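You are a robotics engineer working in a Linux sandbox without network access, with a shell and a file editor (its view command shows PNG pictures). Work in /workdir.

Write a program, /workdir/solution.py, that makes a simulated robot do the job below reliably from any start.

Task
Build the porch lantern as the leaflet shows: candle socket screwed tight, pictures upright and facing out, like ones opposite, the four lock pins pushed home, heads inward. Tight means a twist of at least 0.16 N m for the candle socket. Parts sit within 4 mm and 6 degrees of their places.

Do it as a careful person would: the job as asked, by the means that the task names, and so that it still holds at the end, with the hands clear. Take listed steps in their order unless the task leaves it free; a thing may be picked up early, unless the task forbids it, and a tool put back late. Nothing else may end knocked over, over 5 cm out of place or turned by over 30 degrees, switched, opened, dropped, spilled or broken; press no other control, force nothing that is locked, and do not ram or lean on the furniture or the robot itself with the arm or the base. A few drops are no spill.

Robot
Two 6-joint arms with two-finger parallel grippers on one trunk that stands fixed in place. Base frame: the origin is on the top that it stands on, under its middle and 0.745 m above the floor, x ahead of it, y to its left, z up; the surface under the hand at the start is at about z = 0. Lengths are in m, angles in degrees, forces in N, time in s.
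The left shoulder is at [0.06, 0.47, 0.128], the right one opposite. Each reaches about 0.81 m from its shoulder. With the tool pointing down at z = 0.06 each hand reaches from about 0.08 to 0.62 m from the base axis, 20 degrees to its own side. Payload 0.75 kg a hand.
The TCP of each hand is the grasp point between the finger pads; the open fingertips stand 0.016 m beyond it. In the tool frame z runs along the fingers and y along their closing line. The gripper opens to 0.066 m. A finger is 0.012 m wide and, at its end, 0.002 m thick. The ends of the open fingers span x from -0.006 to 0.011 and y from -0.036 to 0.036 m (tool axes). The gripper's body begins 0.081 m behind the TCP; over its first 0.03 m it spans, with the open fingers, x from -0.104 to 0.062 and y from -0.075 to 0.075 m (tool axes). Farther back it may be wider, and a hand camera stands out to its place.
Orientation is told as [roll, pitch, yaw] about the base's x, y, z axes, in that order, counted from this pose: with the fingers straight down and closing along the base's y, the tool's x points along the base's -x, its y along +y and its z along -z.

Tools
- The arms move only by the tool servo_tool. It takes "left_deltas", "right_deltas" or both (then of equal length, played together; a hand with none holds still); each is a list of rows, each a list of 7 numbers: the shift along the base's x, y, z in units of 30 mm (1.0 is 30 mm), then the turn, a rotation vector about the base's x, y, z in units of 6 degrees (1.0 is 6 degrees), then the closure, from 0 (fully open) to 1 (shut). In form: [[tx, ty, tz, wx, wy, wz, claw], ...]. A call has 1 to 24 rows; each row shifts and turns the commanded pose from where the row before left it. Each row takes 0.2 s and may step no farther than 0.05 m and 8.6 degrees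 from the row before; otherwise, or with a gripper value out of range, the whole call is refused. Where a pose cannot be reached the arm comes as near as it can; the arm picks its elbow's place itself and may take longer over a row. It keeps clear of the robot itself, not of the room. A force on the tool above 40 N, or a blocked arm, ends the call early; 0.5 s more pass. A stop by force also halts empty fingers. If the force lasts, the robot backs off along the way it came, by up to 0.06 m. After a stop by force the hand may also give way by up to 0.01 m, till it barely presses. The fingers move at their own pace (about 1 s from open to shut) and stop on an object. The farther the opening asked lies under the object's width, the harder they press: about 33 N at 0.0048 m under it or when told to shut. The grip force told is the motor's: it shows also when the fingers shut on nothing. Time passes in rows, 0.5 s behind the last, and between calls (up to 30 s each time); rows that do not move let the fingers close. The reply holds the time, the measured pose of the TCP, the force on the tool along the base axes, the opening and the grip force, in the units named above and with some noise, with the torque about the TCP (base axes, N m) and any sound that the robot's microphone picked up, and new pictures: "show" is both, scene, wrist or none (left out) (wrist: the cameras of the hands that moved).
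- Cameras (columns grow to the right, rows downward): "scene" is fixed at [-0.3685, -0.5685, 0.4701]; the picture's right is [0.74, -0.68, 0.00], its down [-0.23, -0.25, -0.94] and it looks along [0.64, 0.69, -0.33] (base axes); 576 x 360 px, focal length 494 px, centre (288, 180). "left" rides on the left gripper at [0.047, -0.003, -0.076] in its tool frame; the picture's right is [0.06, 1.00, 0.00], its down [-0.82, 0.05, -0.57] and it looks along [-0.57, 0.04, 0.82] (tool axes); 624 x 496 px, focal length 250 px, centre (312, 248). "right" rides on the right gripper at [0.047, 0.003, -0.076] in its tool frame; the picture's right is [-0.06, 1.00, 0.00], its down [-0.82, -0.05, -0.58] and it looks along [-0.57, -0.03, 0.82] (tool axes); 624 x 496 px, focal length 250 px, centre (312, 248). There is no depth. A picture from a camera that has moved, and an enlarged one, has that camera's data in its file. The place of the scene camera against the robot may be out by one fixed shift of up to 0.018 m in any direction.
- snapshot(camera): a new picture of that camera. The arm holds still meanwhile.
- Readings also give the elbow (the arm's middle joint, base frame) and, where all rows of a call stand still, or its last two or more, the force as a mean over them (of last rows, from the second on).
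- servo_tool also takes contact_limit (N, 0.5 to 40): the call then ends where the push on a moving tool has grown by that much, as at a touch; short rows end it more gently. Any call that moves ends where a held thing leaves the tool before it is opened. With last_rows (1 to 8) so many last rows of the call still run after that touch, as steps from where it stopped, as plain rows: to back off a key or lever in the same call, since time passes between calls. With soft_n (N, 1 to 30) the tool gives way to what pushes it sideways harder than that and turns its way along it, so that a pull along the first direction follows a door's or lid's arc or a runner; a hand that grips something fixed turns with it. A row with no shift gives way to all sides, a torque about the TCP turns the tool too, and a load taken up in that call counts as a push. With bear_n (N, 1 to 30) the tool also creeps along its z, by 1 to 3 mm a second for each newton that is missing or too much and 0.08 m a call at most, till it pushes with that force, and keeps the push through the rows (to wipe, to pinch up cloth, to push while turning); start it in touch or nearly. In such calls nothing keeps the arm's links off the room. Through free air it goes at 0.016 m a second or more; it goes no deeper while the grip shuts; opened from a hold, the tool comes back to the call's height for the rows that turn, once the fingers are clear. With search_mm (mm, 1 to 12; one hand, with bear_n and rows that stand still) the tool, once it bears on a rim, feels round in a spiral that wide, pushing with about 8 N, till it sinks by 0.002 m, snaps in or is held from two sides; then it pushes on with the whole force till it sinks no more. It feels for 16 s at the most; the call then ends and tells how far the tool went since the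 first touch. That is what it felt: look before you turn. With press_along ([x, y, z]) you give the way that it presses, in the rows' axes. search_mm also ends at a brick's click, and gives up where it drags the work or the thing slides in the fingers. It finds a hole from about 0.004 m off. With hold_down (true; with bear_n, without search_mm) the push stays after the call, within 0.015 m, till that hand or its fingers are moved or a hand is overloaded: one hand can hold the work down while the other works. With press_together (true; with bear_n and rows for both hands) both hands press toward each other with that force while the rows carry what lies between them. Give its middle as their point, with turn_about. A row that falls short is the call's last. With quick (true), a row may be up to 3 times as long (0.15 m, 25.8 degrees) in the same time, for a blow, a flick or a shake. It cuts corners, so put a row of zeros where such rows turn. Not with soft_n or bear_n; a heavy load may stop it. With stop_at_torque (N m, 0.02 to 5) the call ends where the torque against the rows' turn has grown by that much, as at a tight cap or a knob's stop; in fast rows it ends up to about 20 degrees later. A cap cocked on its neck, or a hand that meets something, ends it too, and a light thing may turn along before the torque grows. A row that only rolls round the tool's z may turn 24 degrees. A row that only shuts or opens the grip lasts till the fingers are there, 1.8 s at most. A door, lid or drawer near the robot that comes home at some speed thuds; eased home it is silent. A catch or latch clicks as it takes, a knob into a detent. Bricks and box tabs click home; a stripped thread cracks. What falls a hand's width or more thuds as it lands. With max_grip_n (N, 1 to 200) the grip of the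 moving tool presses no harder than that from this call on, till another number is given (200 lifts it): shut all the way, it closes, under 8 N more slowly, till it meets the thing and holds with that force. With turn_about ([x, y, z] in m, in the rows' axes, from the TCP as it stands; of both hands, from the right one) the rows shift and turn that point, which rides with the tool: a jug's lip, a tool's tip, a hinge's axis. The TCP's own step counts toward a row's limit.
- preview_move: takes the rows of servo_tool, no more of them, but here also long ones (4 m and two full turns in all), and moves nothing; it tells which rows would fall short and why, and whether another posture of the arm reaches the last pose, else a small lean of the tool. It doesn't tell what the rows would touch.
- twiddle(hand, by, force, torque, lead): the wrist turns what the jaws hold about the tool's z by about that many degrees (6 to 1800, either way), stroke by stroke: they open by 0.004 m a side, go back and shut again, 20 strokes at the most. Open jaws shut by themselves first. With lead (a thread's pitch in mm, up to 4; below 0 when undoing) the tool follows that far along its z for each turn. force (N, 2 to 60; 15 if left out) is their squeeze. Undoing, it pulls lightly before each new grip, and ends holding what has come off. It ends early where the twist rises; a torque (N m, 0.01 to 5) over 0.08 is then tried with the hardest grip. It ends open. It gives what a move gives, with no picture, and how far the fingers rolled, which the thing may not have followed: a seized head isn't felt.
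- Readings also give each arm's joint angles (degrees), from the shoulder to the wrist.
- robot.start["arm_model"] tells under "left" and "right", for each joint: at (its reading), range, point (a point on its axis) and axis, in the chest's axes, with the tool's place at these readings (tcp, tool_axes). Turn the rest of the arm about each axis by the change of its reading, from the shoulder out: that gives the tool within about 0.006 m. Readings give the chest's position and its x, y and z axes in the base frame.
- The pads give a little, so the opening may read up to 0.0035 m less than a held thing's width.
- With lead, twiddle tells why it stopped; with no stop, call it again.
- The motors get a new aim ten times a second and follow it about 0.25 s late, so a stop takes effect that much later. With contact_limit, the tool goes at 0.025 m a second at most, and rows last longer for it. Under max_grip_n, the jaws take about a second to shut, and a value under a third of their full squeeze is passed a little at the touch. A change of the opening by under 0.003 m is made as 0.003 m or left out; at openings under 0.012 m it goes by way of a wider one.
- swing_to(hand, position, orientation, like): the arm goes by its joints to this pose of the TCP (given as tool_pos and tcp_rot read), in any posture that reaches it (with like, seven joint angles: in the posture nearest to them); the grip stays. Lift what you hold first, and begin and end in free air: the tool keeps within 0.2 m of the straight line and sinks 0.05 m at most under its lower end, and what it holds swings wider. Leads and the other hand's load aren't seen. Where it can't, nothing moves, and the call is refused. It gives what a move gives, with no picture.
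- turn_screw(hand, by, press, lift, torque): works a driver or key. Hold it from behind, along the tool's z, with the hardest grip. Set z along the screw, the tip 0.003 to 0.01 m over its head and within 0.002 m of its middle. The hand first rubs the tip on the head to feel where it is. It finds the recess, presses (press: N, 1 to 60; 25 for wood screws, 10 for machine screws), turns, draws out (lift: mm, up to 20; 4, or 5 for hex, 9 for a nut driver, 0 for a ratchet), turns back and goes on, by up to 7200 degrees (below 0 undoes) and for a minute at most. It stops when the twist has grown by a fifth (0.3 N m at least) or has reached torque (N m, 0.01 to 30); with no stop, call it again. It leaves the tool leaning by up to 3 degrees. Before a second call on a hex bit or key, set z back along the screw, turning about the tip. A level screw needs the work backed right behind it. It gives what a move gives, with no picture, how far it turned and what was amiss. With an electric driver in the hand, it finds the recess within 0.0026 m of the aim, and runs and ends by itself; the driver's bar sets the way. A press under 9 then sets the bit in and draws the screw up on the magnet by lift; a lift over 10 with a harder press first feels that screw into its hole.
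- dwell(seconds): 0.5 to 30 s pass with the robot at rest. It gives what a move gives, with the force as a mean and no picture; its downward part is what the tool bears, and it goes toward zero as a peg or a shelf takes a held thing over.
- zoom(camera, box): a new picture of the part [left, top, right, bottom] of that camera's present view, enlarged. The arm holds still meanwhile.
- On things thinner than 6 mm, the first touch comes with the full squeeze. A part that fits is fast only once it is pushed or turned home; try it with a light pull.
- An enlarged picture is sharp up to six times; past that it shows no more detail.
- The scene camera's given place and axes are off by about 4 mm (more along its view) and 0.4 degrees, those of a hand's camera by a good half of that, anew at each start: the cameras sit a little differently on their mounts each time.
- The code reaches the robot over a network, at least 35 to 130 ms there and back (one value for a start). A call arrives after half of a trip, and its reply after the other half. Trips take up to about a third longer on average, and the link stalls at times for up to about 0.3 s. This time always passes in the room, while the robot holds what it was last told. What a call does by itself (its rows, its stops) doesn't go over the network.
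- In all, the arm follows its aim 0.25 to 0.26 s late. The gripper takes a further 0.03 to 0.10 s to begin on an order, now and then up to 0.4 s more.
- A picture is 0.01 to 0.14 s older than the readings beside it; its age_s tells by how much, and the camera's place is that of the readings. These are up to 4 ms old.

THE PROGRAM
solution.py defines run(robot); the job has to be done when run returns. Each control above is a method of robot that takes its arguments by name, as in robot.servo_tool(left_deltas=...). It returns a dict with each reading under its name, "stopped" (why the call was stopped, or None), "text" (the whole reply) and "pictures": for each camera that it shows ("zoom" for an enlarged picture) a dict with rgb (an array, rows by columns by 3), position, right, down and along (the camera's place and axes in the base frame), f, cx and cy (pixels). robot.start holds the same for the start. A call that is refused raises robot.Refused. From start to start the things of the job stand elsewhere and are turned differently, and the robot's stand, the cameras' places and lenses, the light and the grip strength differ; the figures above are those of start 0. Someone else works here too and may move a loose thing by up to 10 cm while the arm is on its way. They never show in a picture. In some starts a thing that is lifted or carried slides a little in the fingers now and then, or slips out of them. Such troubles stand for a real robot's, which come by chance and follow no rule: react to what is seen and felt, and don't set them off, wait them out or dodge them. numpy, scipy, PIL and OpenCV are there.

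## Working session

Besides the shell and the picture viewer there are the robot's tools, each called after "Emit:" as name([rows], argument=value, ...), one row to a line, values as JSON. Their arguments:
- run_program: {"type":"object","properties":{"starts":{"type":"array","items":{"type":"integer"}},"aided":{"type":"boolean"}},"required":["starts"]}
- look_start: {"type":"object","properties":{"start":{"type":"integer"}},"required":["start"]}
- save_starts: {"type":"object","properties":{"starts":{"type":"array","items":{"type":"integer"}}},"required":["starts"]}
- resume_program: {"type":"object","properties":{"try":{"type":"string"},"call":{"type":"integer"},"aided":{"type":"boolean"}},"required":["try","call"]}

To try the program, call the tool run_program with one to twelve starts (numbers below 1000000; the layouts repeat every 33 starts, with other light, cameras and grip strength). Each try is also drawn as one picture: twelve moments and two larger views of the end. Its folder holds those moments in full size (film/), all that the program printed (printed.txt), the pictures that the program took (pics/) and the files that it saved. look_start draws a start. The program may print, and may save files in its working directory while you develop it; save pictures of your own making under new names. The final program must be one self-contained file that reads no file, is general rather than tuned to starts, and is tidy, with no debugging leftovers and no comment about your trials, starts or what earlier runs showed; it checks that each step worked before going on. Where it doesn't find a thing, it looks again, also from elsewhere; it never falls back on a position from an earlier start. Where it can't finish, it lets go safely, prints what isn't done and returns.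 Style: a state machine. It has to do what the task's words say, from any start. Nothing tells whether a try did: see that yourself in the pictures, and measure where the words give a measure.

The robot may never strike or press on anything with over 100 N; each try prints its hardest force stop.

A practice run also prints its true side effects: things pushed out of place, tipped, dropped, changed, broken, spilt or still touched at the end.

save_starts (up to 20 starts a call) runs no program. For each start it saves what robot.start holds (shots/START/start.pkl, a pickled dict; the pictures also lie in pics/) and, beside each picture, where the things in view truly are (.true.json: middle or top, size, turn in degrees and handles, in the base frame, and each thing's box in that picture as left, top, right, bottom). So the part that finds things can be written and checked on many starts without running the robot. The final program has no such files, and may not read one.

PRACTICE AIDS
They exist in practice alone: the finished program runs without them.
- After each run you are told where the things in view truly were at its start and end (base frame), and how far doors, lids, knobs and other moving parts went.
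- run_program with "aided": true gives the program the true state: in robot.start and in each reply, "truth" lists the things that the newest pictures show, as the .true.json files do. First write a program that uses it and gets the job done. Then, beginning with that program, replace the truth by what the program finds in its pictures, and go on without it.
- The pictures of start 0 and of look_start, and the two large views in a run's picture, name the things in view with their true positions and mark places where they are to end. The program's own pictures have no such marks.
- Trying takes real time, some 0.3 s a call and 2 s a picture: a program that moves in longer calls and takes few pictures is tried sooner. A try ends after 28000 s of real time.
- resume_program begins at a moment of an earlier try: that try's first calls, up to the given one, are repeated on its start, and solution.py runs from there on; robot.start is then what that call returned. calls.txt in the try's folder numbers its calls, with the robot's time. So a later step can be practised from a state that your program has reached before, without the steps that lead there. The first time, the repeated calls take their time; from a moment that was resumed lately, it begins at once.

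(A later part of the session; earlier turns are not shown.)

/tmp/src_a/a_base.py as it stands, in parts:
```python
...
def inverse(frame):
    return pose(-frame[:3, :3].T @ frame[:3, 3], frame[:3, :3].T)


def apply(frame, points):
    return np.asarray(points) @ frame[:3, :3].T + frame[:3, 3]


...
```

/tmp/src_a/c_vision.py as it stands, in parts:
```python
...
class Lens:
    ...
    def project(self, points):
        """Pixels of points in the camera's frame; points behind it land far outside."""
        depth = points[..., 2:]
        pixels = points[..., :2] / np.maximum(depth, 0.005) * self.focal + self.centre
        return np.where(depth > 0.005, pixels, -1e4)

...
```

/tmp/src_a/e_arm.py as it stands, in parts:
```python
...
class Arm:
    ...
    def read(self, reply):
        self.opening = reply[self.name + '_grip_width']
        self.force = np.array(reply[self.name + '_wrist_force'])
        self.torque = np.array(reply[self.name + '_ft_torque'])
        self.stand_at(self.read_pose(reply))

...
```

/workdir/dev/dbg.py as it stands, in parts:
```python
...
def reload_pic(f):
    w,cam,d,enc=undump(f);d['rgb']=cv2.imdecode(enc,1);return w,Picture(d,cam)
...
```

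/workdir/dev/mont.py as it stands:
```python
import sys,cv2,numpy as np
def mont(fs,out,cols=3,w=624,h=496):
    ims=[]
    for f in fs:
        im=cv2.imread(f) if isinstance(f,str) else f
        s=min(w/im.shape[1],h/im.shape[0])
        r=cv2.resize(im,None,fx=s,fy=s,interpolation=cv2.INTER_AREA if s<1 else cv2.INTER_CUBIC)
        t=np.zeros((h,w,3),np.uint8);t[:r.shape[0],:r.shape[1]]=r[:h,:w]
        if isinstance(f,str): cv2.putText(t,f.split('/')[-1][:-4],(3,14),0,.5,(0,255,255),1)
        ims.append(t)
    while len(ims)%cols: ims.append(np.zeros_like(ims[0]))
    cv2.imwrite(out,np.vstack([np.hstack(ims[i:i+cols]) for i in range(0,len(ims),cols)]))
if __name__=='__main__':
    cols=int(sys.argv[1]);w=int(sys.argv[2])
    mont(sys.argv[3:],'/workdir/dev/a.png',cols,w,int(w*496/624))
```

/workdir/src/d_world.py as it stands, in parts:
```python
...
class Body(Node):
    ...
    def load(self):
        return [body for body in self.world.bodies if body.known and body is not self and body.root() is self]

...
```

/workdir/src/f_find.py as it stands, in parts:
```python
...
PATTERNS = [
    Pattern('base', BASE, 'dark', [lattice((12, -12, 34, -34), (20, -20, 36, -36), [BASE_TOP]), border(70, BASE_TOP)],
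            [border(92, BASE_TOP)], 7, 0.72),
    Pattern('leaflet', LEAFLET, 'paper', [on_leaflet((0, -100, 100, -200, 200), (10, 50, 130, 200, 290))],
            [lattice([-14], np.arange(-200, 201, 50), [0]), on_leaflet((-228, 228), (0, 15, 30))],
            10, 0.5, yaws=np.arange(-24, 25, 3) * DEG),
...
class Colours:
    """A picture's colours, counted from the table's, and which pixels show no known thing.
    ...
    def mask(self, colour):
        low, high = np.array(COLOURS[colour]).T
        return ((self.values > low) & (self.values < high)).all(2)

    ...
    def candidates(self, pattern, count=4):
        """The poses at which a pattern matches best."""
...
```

```bash
cd /workdir; cat dev/dbg.py; cat dev/load.py; cat dev/build.sh; diff /tmp/src_a/h_eyes.py src/h_eyes.py; diff /tmp/src_a/f_find.py src/f_find.py
```

```text
# ================= dev harness =================
import pickle,io,os,time,traceback,sys
cv2.setNumThreads(1)
np.set_printoptions(precision=2,suppress=True,linewidth=200)
G=globals();D=dict(n=0,pic=0,job=None,truth=None,t=0,t0=time.time())
class Pk(pickle.Pickler):
    def persistent_id(s,o):
        if isinstance(o,(Shape,Pattern)) or (isinstance(o,type) and G.get(o.__name__) is o):
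            for k,v in G.items():
                if v is o: return k
            for k,v in enumerate(PATTERNS):
                if v is o: return 'PATTERNS[%d]'%k
                if v.shape is o: return 'PATTERNS[%d].shape'%k
        if isinstance(o,Picture): return 'None'
        if isinstance(o,Grip):
            for sh,gs in GRIPS.items():
                if o in gs: return 'GRIPS[%s][%d]'%(s.persistent_id(sh),gs.index(o))
        if o is D.get('robot',D): return 'D.get("robot")'
class Up(pickle.Unpickler):
    def persistent_load(s,k): return eval(k,G)
def dump(o,f):
    with open(f,'wb') as h: Pk(h).dump(o)
def undump(f): return Up(open(f,'rb')).load()
def log(*a):
    if D.get('robot') is None: return print(f"[{D['n']} p{D['pic']}]",*a,flush=True)
    with open('log.txt','a') as h: print(f"[{D['n']} p{D['pic']} {D['t']:.0f}s]",*a,file=h)
def say(*a): log(*a);print(f"[{D['n']} {D['t']:.0f}s]",*a,flush=True)
def six(v): return np.r_[v[:3]*1e3,v[3:]/DEG].round(1)
def nm(b): return b.name.replace(' ','')+(str([x for x in b.world.bodies if x.name==b.name].index(b)) if b.name in('post','panel','pin') else '')
def wrap(cls,name):
    old=getattr(cls,name)
    def deco(f): setattr(cls,name,lambda *a,**k: f(old,*a,**k))
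    return deco
def overlay(p):
    if not hasattr(p,'im'): p.im=cv2.resize((255*(p.rgb[:,:,::-1]/255.)**.75).astype(np.uint8),None,fx=1.5,fy=1.5,interpolation=cv2.INTER_CUBIC)
    return p.im
def show(im,fit,s=1.5):
    for u,n,m in zip(fit.samples.pixels,fit.samples.normals,fit.matches):
        t=np.array([n[1],-n[0]])*1.5;a,b=((u-t+.5)*s-.5)*16,((u+t+.5)*s-.5)*16
        cv2.line(im,tuple(a.astype(int)),tuple(b.astype(int)),(0 if fit.good else 255,int(255*min(1,2*m)),int(255*min(1,2-2*m))),1,cv2.LINE_AA,4)
@wrap(Link,'call')
def _(old,s,name,**k):
    D['n']+=1;r=old(s,name,**k);D['t']=r.get('time',D['t']);D['reply']=r
    if r.get('truth'): D['truth']=r['truth']
    if r['stopped']: log('STOPPED',name,r['stopped'])
    snd=[l for l in r['text'].split('\n') if l.strip() and not l.startswith(('left_','right_','time','chest','stopped','left joints allow','right joints allow')) and 'stops so far' not in l and name not in('zoom','snapshot')]
    if snd: log(snd)
    return r
@wrap(Eyes,'shoot')
def _(old,s,*a,**k):
    p=old(s,*a,**k)
    if p is not None:
        D['pic']+=1;p.id=D['pic'];ok,enc=cv2.imencode('.png',p.rgb)
        dump((s.world,p.camera,dict(f=p.focal,cx=p.centre[0]+.5,cy=p.centre[1]+.5),enc),f'w{p.id:03d}.pkl');cv2.imwrite(f'o{p.id:03d}.jpg',overlay(p))
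    return p
@wrap(World,'fit')
def _(old,s,p,b,*a,**k):
    e=inverse(p.camera.pose())@b.pose();f=old(s,p,b,*a,**k)
    if f:
        D.setdefault('fits',[]).append(f"{'G' if k.get('load') else ''}{nm(b)} {f.count} {f.support:.2f} s{f.surprise:.1f}{'' if f.good else ' BAD'} {norm((f.relative-e)[:3]@np.r_[f.samples.points.mean(0),1])*1e3:.1f}")
        if not D.get('inm'): log(p.camera.name,'fit',D['fits'].pop())
        if not k.get('load'): show(overlay(p),f)
        if hasattr(p,'id'): cv2.imwrite(f'o{p.id:03d}.jpg',overlay(p))
    return f
@wrap(World,'measure')
def _(old,s,p,*a,**k):
    D['inm']=1;D['fits']=[];r=old(s,p,*a,**k);D['inm']=0;log(f'o{getattr(p,"id",0):03d}',p.camera.name,'z%.1f'%(p.focal/p.camera.lens.focal),'|'.join(D['fits']));return r
@wrap(World,'track')
def _(old,s,p,b,*a):
    n=len(D.setdefault('fits',[]));r=old(s,p,b,*a)
    if r[1]: D['fits'][-1]+=' JUMP'
    else: del D['fits'][n+1:]
    return r
def reload_pic(f):
    w,cam,d,enc=undump(f);d['rgb']=cv2.imdecode(enc,1);return w,Picture(d,cam)
def report(job):
    for a in job.world.arms: log(a.name,'off',a.linkage.offsets/DEG,'sh',six(difference(a.nominal,a.shoulder.local)),'cam',six(difference(a.mount,a.camera.local)))
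    log('; '.join(f"{nm(b)} {(b.middle()*1e3).round().astype(int)} {yaw_of(b.pose())/DEG:.0f}" if b.known else nm(b)+' ???' for b in job.world.bodies))
@wrap(Arm,'follow')
def _(old,s,path,*a,**k):
    s.lastlead=np.sign(path[-1]-([s.joints]+[p for p in path if p is not path[-1]])[-1])*k.get('free',True);r=old(s,path,*a,**k);s.lastlead=np.zeros(6);g=s.pose_at(path[-1]);rp=D['reply']
    log(' mv',s.name[0],len(path),'' if k.get('free',True) else 'C','at',(s.pose()[:3,3]*1e3).round(1),'miss',((s.pose()-g)[:3,3]*1e3).round(1),(turn_vector(s.pose()@inverse(g))/DEG).round(1),'F',rp[s.name+'_wrist_force'],'Mz',rp[s.name+'_ft_torque'][2],'w',round(s.opening*1e3,1),'eq',((s.joints-path[-1])/DEG).round(1).tolist(),'sag',(s.sag/DEG).round(1).tolist());return r
@wrap(Arm,'advance')
def _(old,s,goal,points,way,*a,**k):
    D['adv']=(s,apply(inverse(goal),points),points,way,[]);r=old(s,goal,points,way,*a,**k);o=D.pop('adv')[4]
    log(' adv',s.name[0],'left %.1f'%(r*1e3),'(lat|left|F)',' '.join(o),'rot',(turn_vector(s.pose()@inverse(goal))/DEG).round(1),'w',round(s.opening*1e3,1));return r
@wrap(Arm,'send')
def _(old,s,rows,**k):
    q0=s.joints;r=old(s,rows,**k)
    if 'adv' in D:
        _,ri,pt,way,o=D['adv'];e=pt-apply(s.pose(),ri);l=e@way;o.append('%.1f|%.1f|%.0f'%(norm(e-np.outer(l,way),axis=1).max()*1e3,l.mean()*1e3,-np.array(D['reply'][s.name+'_wrist_force'])@way))
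    elif not r:
        with open('moves.txt','a') as h: print(s.side,int(bool(s.held)),len(rows),*np.r_[q0,s.joints,solve_joints(s.command),getattr(s,'lastlead',np.zeros(6))].round(5),file=h)
    return r
@wrap(Arm,'set_opening')
def _(old,s,o,**k):
    a=s.pose();r=old(s,o,**k);log(' grip',s.name[0],round(o*1e3,1),'->',round(s.opening*1e3,1),D['reply'][s.name+'_gripper_force'],'shift',((s.pose()-a)[:3,3]*1e3).round(1));return r
def dm(m): return f"{nm(m.body)} {m.arm.name} grip{GRIPS[m.body.shape].index(m.grip) if m.grip in GRIPS[m.body.shape] else ''} lean{m.grip.lean} {(m.grip.pose[:3,3]*1e3).round()} -> {m.seat and (m.seat.home()[:3,3]*1e3).round()} short{m.short*1e3:.0f}"+(' THEN '+dm(m.then) if m.then else '')
@wrap(Planner,'best')
def _(old,s,*a,**k):
    t=time.process_time();r=old(s,*a,**k)
    if not D.get('quiet'): log('PLAN %.1f'%r[0],r[1] and dm(r[1]),'%.0fs'%(time.process_time()-t))
    return r
@wrap(Seat,'doubt')
def _(old,s,b):
    r=old(s,b);log(' doubt %.2f'%(norm(r)*1e3),'miss',((apply(b.pose(),s.keys)-s.targets())*1e3).round(1).tolist() if s.mates else '','inhand',six(difference(inverse(D['job'].move.grip.pose),b.local)));return r
DEFAULTS=dict(move=None,failures=0,setbacks=0,strokes=0)
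@wrap(Arm,'twist')
def _(old,s):
    r=old(s);log(' twist %.3f j6 %.1f'%(r,s.joints[5]/DEG));return r
def upgrade(job):
    job.setbacks=0
    if 'PATCH' in G: PATCH(job)
@wrap(Job,'verify')
def _(old,s):
    b=s.move.body
    try: return old(s)
    finally:
        if b.seat: log('SEATED',nm(b),six(difference(b.seat.home(),b.pose())),'dd %.2f'%(b.seat.depth_doubt(b)*1e3),'fast',b.fast,'base',(s.base.pose()[:2,3]*1e3).round(1),'%.1f'%(yaw_of(s.base.pose())/DEG))
@wrap(Job,'feed')
def _(old,s,*a,**k):
    r=old(s,*a,**k)
    if s.move.seat.mates and s.state=='insert' and k.get('guided'): s.move.seat.doubt(s.move.body)
    return r
@wrap(Job,'survey')
def _(old,s):
    try: return old(s)
    finally: report(s)
def run(robot):
    D['robot']=robot
    if RESUME:
        job,D['n'],D['pic']=undump(RESUME);job.link.robot=robot;upgrade(job)
    else: job=Job(robot)
    D['job']=job
    for name in STATES:
        @wrap(Job,name)
        def _(old,s,*a,name=name):
            if not a:
                dump((s,D['n'],D['pic']),f"s{D['n']:04d}_{name}.pkl");log('==',name,f"real {time.time()-D['t0']:.0f} cpu {time.process_time():.0f}")
                if name=='approach': log('MOVE',dm(s.move))
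                if STOP(s,name): raise KeyboardInterrupt
            try: return old(s,*a)
            except StepFailed as e: log('FAILED',name,e);raise
            except ValueError: log('FAILED',traceback.format_exc());raise
    try: job.run()
    except KeyboardInterrupt: pass
    except Exception: log(traceback.format_exc());say(' '.join(l.strip() for l in traceback.format_exc().split('\n') if '^' not in l and '~' not in l)[-400:])
    report(job);dump((job,D['n'],D['pic']),'end.pkl');say(f"END {job.state} real {time.time()-D['t0']:.0f} cpu {time.process_time():.0f}")
import sys,os
os.chdir('/workdir')
import glob
exec(''.join(open(f).read() for f in sorted(glob.glob('/workdir/src/*.py')))+open('/workdir/dev/dbg.py').read(),globals())
#!/bin/bash
# usage: build.sh [resume pkl|-] [stop expr over s,name] ; dev build with harness
cd /workdir; R=${1:--}; [ "$R" = "-" ] && R=None || R="'/workdir/$R'"
S=$(python - <<'PY'
import re
t=open('/workdir/src/z_job.py').read()
print([m for m in re.findall(r"    def (\w+)\(self\):",t) if f"'{m}'" in t])
PY
)
{ cat src/*.py dev/dbg.py; echo "RESUME=$R"; echo "STOP=lambda s,name: ${2:-False}"; echo "STATES=$S"; [ -f dev/extra.py ] && cat dev/extra.py; } > solution.py
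python -c "exec(open('/workdir/solution.py').read());print(STATES)"
4,5d3
< RESTING = spread([15, 15, 0.4], [0.2, 0.2, 10])
< LEANING = spread([15, 15, 0.5], [2.5, 0.3, 10])
9a8
> SUPPORTS = (BASE, POST_HOLDER, PANEL_HOLDER, FRAME)
62,65c61,63
<         """Lets the last picture vote on the quarter turn in which a post or the frame stands; True if that is new."""
<         local = body.local
<         for quarter in range(len(body.votes)):
<             body.local = local @ pose(rotation=rot_z(quarter * np.pi / 2))
---
>         """Lets the last picture vote among the look-alike poses of a body; True if another one now leads."""
>         for index, twin in enumerate(body.twins):
>             body.restate(twin)
67,72c65,73
<             body.votes[quarter] += (fit.matches - 0.5).sum() if fit else 0
<         best = int(body.votes.argmax())
<         body.local, body.votes = local @ pose(rotation=rot_z(best * np.pi / 2)), np.roll(body.votes, -best)
<         if best:
<             body.forget(body.slack)
<         return best != 0
---
>             body.restate(inverse(twin))
>             body.votes[index] += (fit.matches - 0.5).sum() if fit else 0
>         best = body.twins[body.votes.argmax()]
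>         if np.allclose(best, np.eye(4)):
>             return False
>         body.restate(best)
>         body.loosen(body.slack)
>         body.twins = [inverse(best) @ twin for twin in body.twins]
>         return True
162c163
<         """Finds wanted bodies in a camera's present view."""
---
>         """Finds wanted bodies in a camera's present view; a lost one may lie on its side, or on something."""
165,167c166,170
<         for name, pattern in PATTERNS.items():
<             missing = [body for body in wanted if body.name == name and not body.known]
<             guesses = Colours(self.world, picture).candidates(pattern, len(missing) + 1) if missing else []
---
>         supports = [body for body in self.world.bodies if body.known and body.shape in SUPPORTS]
>         for support, pattern in itertools.product([None, *supports], PATTERNS):
>             missing = [body for body in wanted if body.name == pattern.name and not body.known
>                        and (body.last_place is not None or not support and pattern.prior is not TUMBLED)]
>             guesses = Colours(self.world, picture, support).candidates(pattern, len(missing) + 1) if missing else []
170,172c173,175
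<                 if missing and pattern.shape.radius < 0.06:
<                     close = self.shoot(camera, apply(guess, pattern.shape.corners), 0.025)
<                     guess = next(iter(Colours(self.world, close).candidates(pattern, 1)), None)
---
>                 if missing and (pattern.shape.radius < 0.06 or pattern.prior is TUMBLED):
>                     close = self.shoot(camera, apply(guess @ pattern.rests[0], pattern.shape.corners), 0.025)
>                     guess = close and next(iter(Colours(self.world, close, support).candidates(pattern, 1)), None)
177,183c180,192
<         """Takes a guess as the body's pose if the edges bear it out."""
<         rail = body.name == 'panel'
<         body.put(None, guess, LEANING if rail else RESTING, SHOVED)
<         scale = picture.focal / norm(picture.camera.pose()[:3, 3] - body.middle())
<         shape, body.shape = body.shape, pattern.shape
<         fit = self.world.fit(picture, body, 2 + 1.2 * pattern.step * scale)
<         body.shape, body.known = shape, bool(fit and fit.good and fit.support > (0.75 if rail else 0.58))
---
>         """Takes a guess as the body's pose, in the way of resting that its edges bear out best, if they do."""
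>         def lay(rest):
>             body.put(None, guess, pattern.prior, SHOVED)
>             body.restate(rest)
>         scale = picture.focal / norm((picture.camera.pose() - guess @ pose(pattern.marks[0]))[:3, 3])
>         shape, body.shape, fits = body.shape, pattern.shape, []
>         for rest in pattern.rests:
>             lay(rest)
>             fits.append(self.world.fit(picture, body, 2 + 1.2 * pattern.step * scale))
>         supports = [fit.support if fit and fit.good else 0 for fit in fits]
>         best = int(np.argmax(supports))
>         lay(pattern.rests[best])
>         body.shape, body.known = shape, supports[best] > (0.75 if pattern.prior is LEANING else 0.58)
185c194,195
<             self.world.absorb(picture.camera, body, fit)
---
>             body.doubt_among([inverse(pattern.rests[best]) @ rest for rest in pattern.rests])
>             self.world.absorb(picture.camera, body, fits[best])
2a3,6
> RESTING = spread([15, 15, 0.4], [0.2, 0.2, 10])
> LEANING = spread([15, 15, 0.5], [2.5, 0.3, 10])
> TUMBLED = spread([15, 15, 6], [6, 6, 10])
> QUARTERS = [pose(rotation=rot_z(quarter * np.pi / 2)) for quarter in range(4)]
27c31
<     """Points of a resting shape that show its colour from above, and points that do not."""
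---
>     """Points of a resting shape that show its colour from above, and points that do not.
29,30c33,38
<     def __init__(self, shape, colour, marks, blanks, step, least, height=0.0, yaws=None):
<         self.shape, self.colour, self.least, self.height = shape, colour, least, height * MM
---
>     `rests` are the shape's poses among these points; they look alike but for small features.
>     """
> 
>     def __init__(self, name, shape, colour, marks, blanks, step, least, prior=RESTING, rests=(np.eye(4),),
>                  yaws=None):
>         self.name, self.shape, self.colour, self.least = name, shape, colour, least
31a40,41
>         self.prior, self.rests = prior, rests
>         symmetry = 1 if prior is TUMBLED else shape.symmetry
33,34c43,50
<         count = int(2 * np.pi / shape.symmetry * reach / self.step) + 1 if shape.symmetry else 1
<         self.yaws = np.arange(count) * 2 * np.pi / max(shape.symmetry, 1) / count if yaws is None else yaws
---
>         count = int(2 * np.pi / symmetry * reach / self.step) + 1 if symmetry else 1
>         self.yaws = np.arange(count) * 2 * np.pi / max(symmetry, 1) / count if yaws is None else yaws
> 
> 
> def lying(middle, radius, turns=(np.eye(4),)):
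>     """Poses of an upright shape on its side, either end first, with its middle over the origin."""
>     return [pose(UP * radius * MM, rot_y(sense * np.pi / 2)) @ pose(-UP * middle * MM, rot_z((sense < 0) * np.pi)) @ one
>             for sense in (1, -1) for one in turns]
61,85c77,104
< PATTERNS = {
<     'base': Pattern(BASE, 'dark', [lattice((12, -12, 34, -34), (20, -20, 36, -36), [BASE_TOP]),
<                                    border(70, BASE_TOP)], [border(92, BASE_TOP)], 7, 0.72),
<     'leaflet': Pattern(LEAFLET, 'paper', [on_leaflet((0, -100, 100, -200, 200), (10, 50, 130, 200, 290))],
<                        [lattice([-14], np.arange(-200, 201, 50), [0]), on_leaflet((-228, 228), (0, 15, 30))],
<                        10, 0.5, yaws=np.arange(-24, 25, 3) * DEG),
<     'post holder': Pattern(post_set_shape(), 'red',
<                            [place + lattice([0], [0], (165, 135, 100, 60, 15)) for place in POST_PLACES],
<                            [lattice((-60, 0, 60), (-32, 32), (100, 165)),
<                             lattice((-32, 32), (-60, 0, 60), (100, 165)),
<                             POST_PLACES + (0, 0, 190)], 5, 0.5),
<     'panel': Pattern(rail_shape(), 'wood',
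<                      [lattice((0, -12, 12, -24, 24, -36, 36, -49, 49), [0], [PANEL_HEIGHT])],
<                      [lattice((-30, 0, 30), (-9, 9), [PANEL_HEIGHT]),
<                       lattice((-59, -58, 58, 59), (-1, 1), [PANEL_HEIGHT])], 2, 0.65, RACK_FLOOR),
<     'frame': Pattern(FRAME, 'dark', [lattice((35, -35), [0], [12]), border(68, 12), border(53, 12, 3)],
<                      [border(88, 12), lattice((-25, 0, 25), (-29, 29), [12])], 6, 0.6),
<     'socket': Pattern(SOCKET, 'brass', [[(0, 0, 28)], circle(16, 29, 12)], [circle(30, 26, 12)], 3, 0.55),
<     'candle': Pattern(CANDLE, 'wax', [circle(9, 50, 6), circle(14, 50, 10)], [circle(25, 50, 12)],
<                       3, 0.5),
<     'pin': Pattern(PIN, 'wood', [[(-7, 0, 16)], lattice((-10, -4), (-3, 3), [16]),
<                                  lattice((8, 12, 16, 20, 23), [0], [6])],
<                    [lattice((12, 20), (-8, 8), [6]), [(33, 0, 6), (-21, 0, 16), (-7, 12, 16),
<                                                       (-7, -12, 16)]], 1.6, 0.55),
< }
---
> RAIL_TOP = RACK_FLOOR + PANEL_HEIGHT
> PATTERNS = [
>     Pattern('base', BASE, 'dark', [lattice((12, -12, 34, -34), (20, -20, 36, -36), [BASE_TOP]), border(70, BASE_TOP)],
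>             [border(92, BASE_TOP)], 7, 0.72),
>     Pattern('leaflet', LEAFLET, 'paper', [on_leaflet((0, -100, 100, -200, 200), (10, 50, 130, 200, 290))],
>             [lattice([-14], np.arange(-200, 201, 50), [0]), on_leaflet((-228, 228), (0, 15, 30))],
>             10, 0.5, yaws=np.arange(-24, 25, 3) * DEG),
>     Pattern('post holder', post_set_shape(), 'red',
>             [place + lattice([0], [0], (165, 135, 100, 60, 15)) for place in POST_PLACES],
>             [lattice((-60, 0, 60), (-32, 32), (100, 165)), lattice((-32, 32), (-60, 0, 60), (100, 165)),
>              POST_PLACES + (0, 0, 190)], 5, 0.5),
>     Pattern('panel', rail_shape(), 'wood', [lattice((0, -12, 12, -24, 24, -36, 36, -49, 49), [0], [RAIL_TOP])],
>             [lattice((-30, 0, 30), (-9, 9), [RAIL_TOP]), lattice((-59, -58, 58, 59), (-1, 1), [RAIL_TOP])],
>             2, 0.65, LEANING, [pose(UP * RACK_FLOOR * MM)]),
>     Pattern('frame', FRAME, 'dark', [lattice((35, -35), [0], [12]), border(68, 12), border(53, 12, 3)],
>             [border(88, 12), lattice((-25, 0, 25), (-29, 29), [12])], 6, 0.6, rests=QUARTERS[:2]),
>     Pattern('socket', SOCKET, 'brass', [[(0, 0, 28)], circle(16, 29, 12)], [circle(30, 26, 12)], 3, 0.55),
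>     Pattern('candle', CANDLE, 'wax', [circle(9, 50, 6), circle(14, 50, 10)], [circle(25, 50, 12)], 3, 0.5),
>     Pattern('pin', PIN, 'wood', [[(-7, 0, 16)], lattice((-10, -4), (-3, 3), [16]), lattice((8, 12, 16, 20, 23), [0], [6])],
>             [lattice((12, 20), (-8, 8), [6]), [(33, 0, 6), (-21, 0, 16), (-7, 12, 16), (-7, -12, 16)]], 1.6, 0.55),
>     Pattern('socket', SOCKET, 'brass', [lattice((0, -5, 5), (0, -14, 14), [21]), lattice([-16], (-6, 6), [21])],
>             [lattice((-18, 0), (-28, 28), [21]), lattice((-32, 22), (-12, 12), [21])], 3, 0.5, TUMBLED, lying(21.5, 21)),
>     Pattern('candle', CANDLE, 'wax', [lattice((0, -10, 10, -21, 21), (0, -11, 11), [17])],
>             [lattice((-18, 0, 18), (-25, 25), [17]), lattice((-42, 42), (-12, 12), [17])], 3, 0.5, TUMBLED, lying(26.5, 17)),
>     Pattern('post', POST, 'red', [lattice((0, -20, 20, -42, 42, -64, 64), (-6, 6), [11]), lattice((-80, 80), [0], [11])],
>             [lattice((-50, 0, 50), (-25, 25), [11]), lattice((-82, 82), (-13, 13), [11])], 4, 0.5, TUMBLED,
>             lying(POST_BODY / 2, 11, QUARTERS)),
> ]
89c108,111
<     """A picture's colours, counted from the table's, and which pixels show no known thing."""
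---
>     """A picture's colours, counted from the table's, and which pixels show no known thing.
> 
>     Things are sought on the table, or else on the flat top of a support.
>     """
91,92c113,115
<     def __init__(self, world, picture):
<         self.picture, self.where = picture, picture.camera.pose()
---
>     def __init__(self, world, picture, support=None):
>         self.picture, self.where, self.support = picture, picture.camera.pose(), support
>         self.level = apply(support.pose(), support.shape.solids[0] * MM)[:, 2].max() if support else 0.0
95c118
<         ground = self.on_plane(grid.reshape(-1, 2), 0.0)
---
>         ground = self.on_plane(grid.reshape(-1, 2), self.level + 2 * MM)
101c124
<         if len(table) > 700:
---
>         if len(table) > 700 and not support:
123c146
<         """The resting poses at which a pattern matches best."""
---
>         """The poses at which a pattern matches best."""
126c149
<         keys = self.on_plane(np.c_[x, y][self.clear[y // 6, x // 6]], pattern.marks[0, 2] + pattern.height)
---
>         keys = self.on_plane(np.c_[x, y][self.clear[y // 6, x // 6]], pattern.marks[0, 2] + self.level)
127a151,152
>         if self.support:
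>             keys = keys[self.support.shape.distance(apply(inverse(self.support.pose()), keys) * (1, 1, 0)) < 8 * MM]
143c168
<             found.append(pose((x, y, pattern.height), rot_z(yaw)))
---
>             found.append(pose((x, y, self.level), rot_z(yaw)))
```

```bash
cd /workdir; d=runs/038_start0; python dev/mont.py 3 620 $d/o014.jpg $d/o020.jpg $d/o026.jpg $d/o032.jpg $d/o040.jpg $d/o043.jpg; cat shots/0/pics/*scene*.true.json 2>/dev/null | head -0; cat dev/truth.py | head -30
```

```text
import json,numpy as np
def things(s):
    th={}
    for c in ('scene','left','right'):
        for t in json.load(open(f'/workdir/shots/{s}/pics/000_{c}.true.json'))['things']: th[(t['name'],tuple(t['centre']))]=t
    return list(th.values())
```

View /workdir/dev/a.png

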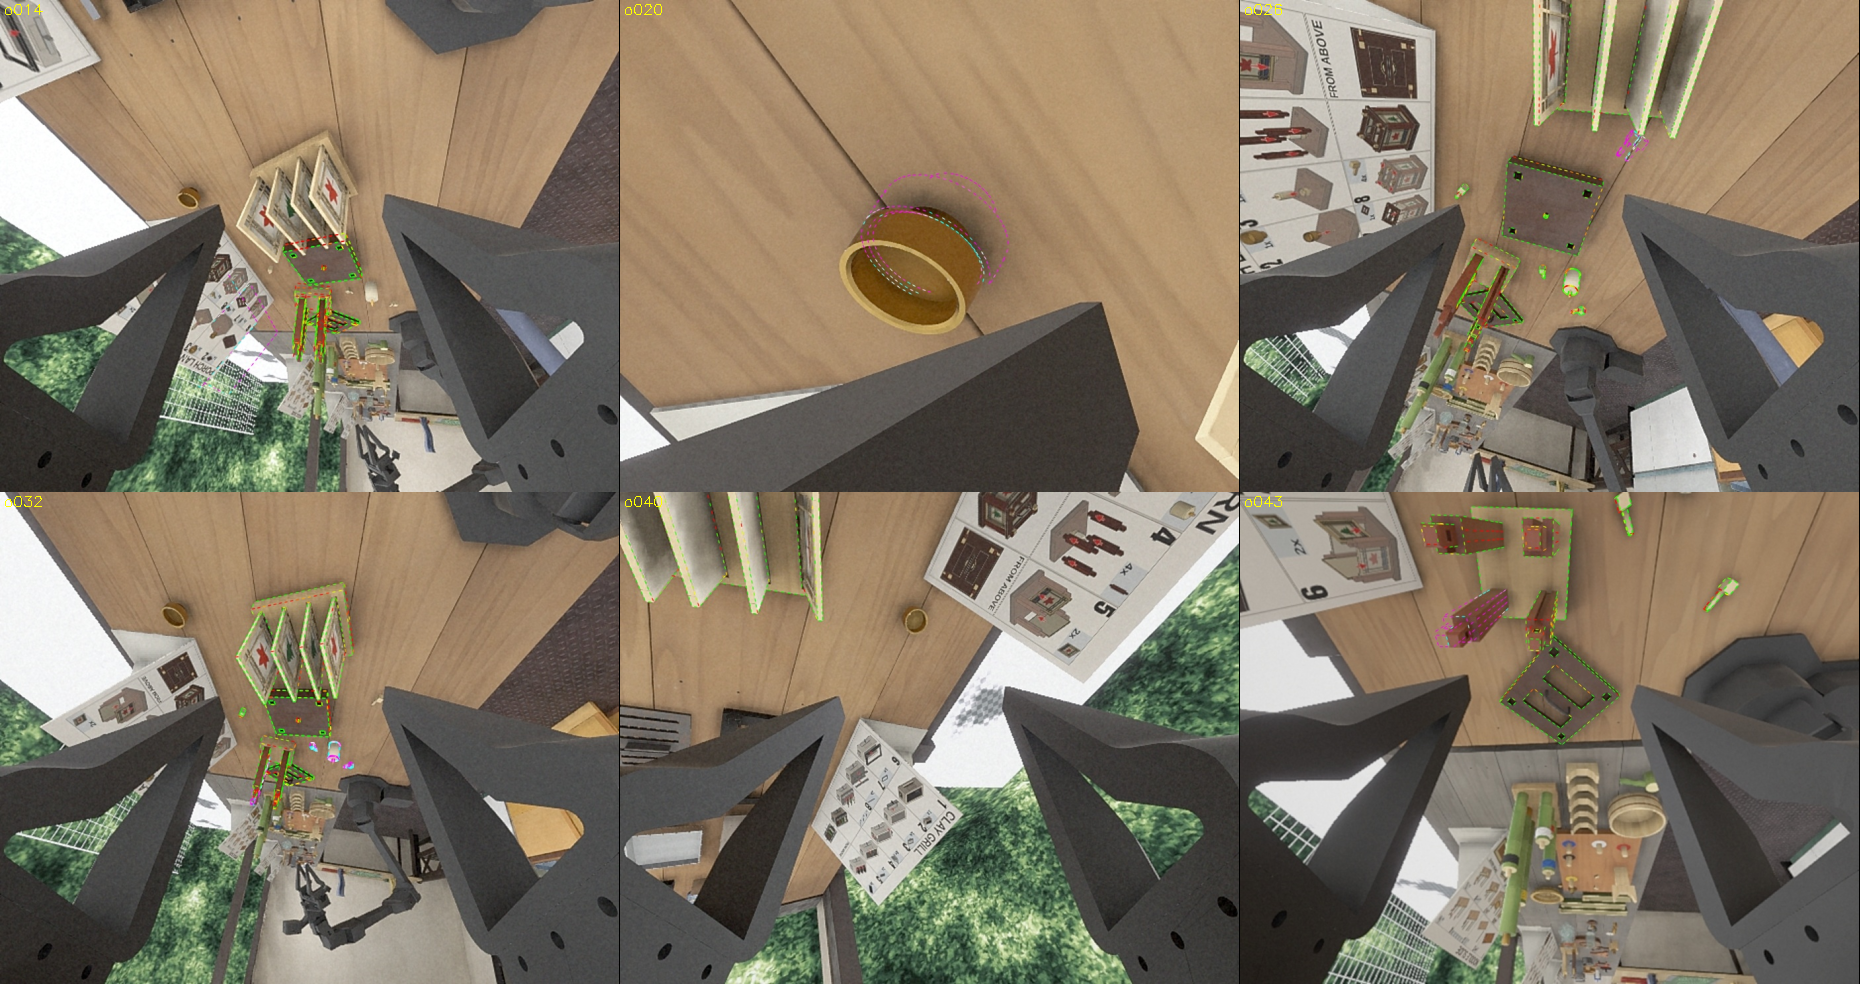

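```bash
cd /workdir; cat > dev/t.py <<'E'
exec(open('/workdir/dev/load.py').read())
pat=[p for p in PATTERNS if p.name=='socket'][0]
ims=[]
for n in (14,20,32,40):
    w,p=reload_pic(f'runs/038_start0/w{n:03d}.pkl')
    c=Colours(w,p)
    m=c.mask('brass')
    pt=np.array([[0.563,-0.222,0.028]])
    px=p.project(apply(inverse(c.where),pt))[0]
    x,y=px.round().astype(int)
    print(n,px,'clear',c.clear[y//6,x//6],'tab',np.median(p.camera.table_colours,axis=0) if p.camera.table_colours else None, len(p.camera.table_colours))
    print(c.values[y-4:y+5:2,x-4:x+5:2].reshape(-1,3).round(2).T)
    print([ (g[:2,3]*1e3).round() for g in c.candidates(pat,3)])
    r=40 if n!=20 else 160
    im=p.rgb[:,:,::-1].copy(); im2=im.copy(); im2[m]=(255,0,255)
    cl=cv2.resize(c.clear.astype(np.uint8),None,fx=6,fy=6,interpolation=cv2.INTER_NEAREST)[:im.shape[0],:im.shape[1]]
    im2[cl==0]//=2
    cr=lambda a: cv2.resize(a[max(y-r,0):y+r,max(x-r,0):x+r],(400,400),interpolation=cv2.INTER_NEAREST)
    ims.append(np.vstack([cr(im),cr(im2)]))
cv2.imwrite('dev/a.png',np.hstack(ims))
E
OMP_NUM_THREADS=1 python dev/t.py
```

```text
14 [189.79 200.05] clear True tab [4.83 0.24 0.32] 1
[[-0.85 -0.58 -0.23 -0.46 -0.9  -1.01 -0.99 -0.91 -0.47 -0.16 -1.04 -0.91 -0.84 -0.88 -0.71 -1.08 -0.96 -0.88 -0.82 -0.89 -1.18 -1.08 -1.   -1.   -0.92]
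 [ 0.09  0.08  0.03  0.11  0.22  0.09  0.11  0.14  0.05  0.01  0.16  0.12  0.09  0.11  0.08  0.19  0.16  0.11  0.09  0.09  0.26  0.22  0.2   0.19  0.16]
 [ 0.45  0.34  0.17  0.37  0.88  0.46  0.51  0.56  0.35  0.22  0.44  0.34  0.39  0.49  0.51  0.6   0.5   0.44  0.43  0.55  0.79  0.64  0.56  0.55  0.45]]
[array([ 555., -229.])]
20 [296.88 282.48] clear True tab [4.83 0.24 0.32] 11
[[-0.55 -0.54 -0.58 -0.57 -0.58 -0.6  -0.57 -0.56 -0.57 -0.56 -0.56 -0.55 -0.58 -0.58 -0.54 -0.57 -0.59 -0.62 -0.57 -0.56 -0.65 -0.58 -0.6  -0.54 -0.55]
 [ 0.12  0.12  0.15  0.15  0.13  0.14  0.12  0.13  0.13  0.12  0.14  0.12  0.12  0.12  0.11  0.13  0.12  0.15  0.13  0.13  0.14  0.12  0.14  0.14  0.13]
 [ 0.45  0.49  0.49  0.5   0.55  0.51  0.53  0.52  0.52  0.51  0.46  0.5   0.52  0.5   0.49  0.48  0.51  0.54  0.48  0.53  0.52  0.44  0.49  0.45  0.47]]
[array([ 562., -229.])]
32 [176.44 124.56] clear False tab [4.77 0.24 0.32] 23
[[-0.83 -0.74 -0.67 -0.41 -0.34 -0.9  -0.76 -0.66 -0.7  -0.45 -0.81 -0.83 -0.73 -0.69 -0.77 -1.08 -0.89 -0.82 -0.74 -0.73 -1.27 -1.1  -0.96 -0.84 -0.8 ]
 [ 0.09  0.06  0.08  0.02  0.05  0.08  0.09  0.06  0.06  0.06  0.07  0.08  0.09  0.07  0.1   0.2   0.14  0.1   0.07  0.09  0.29  0.21  0.16  0.1   0.11]
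 [ 0.37  0.34  0.41  0.31  0.28  0.47  0.33  0.33  0.43  0.29  0.36  0.38  0.34  0.32  0.48  0.49  0.39  0.38  0.35  0.35  0.63  0.49  0.41  0.41  0.39]]
[]
40 [294.11 129.83] clear False tab [4.77 0.24 0.32] 27
[[-0.41 -0.61 -0.59 -0.48 -0.42 -0.55 -0.52 -0.51 -0.35 -0.39 -0.51 -0.52 -0.43 -0.34 -0.38 -0.56 -0.56 -0.47 -0.4  -0.48 -0.69 -0.62 -0.53 -0.47 -0.57]
 [ 0.01  0.03  0.04  0.01 -0.01  0.03  0.01  0.02 -0.   -0.    0.01  0.01  0.02 -0.   -0.01  0.01  0.01  0.02  0.02  0.01  0.05  0.03  0.02  0.02  0.04]
 [ 0.3   0.34  0.31  0.27  0.26  0.36  0.28  0.31  0.25  0.27  0.31  0.29  0.26  0.23  0.26  0.35  0.33  0.28  0.24  0.32  0.39  0.32  0.3   0.27  0.31]]
[]
```

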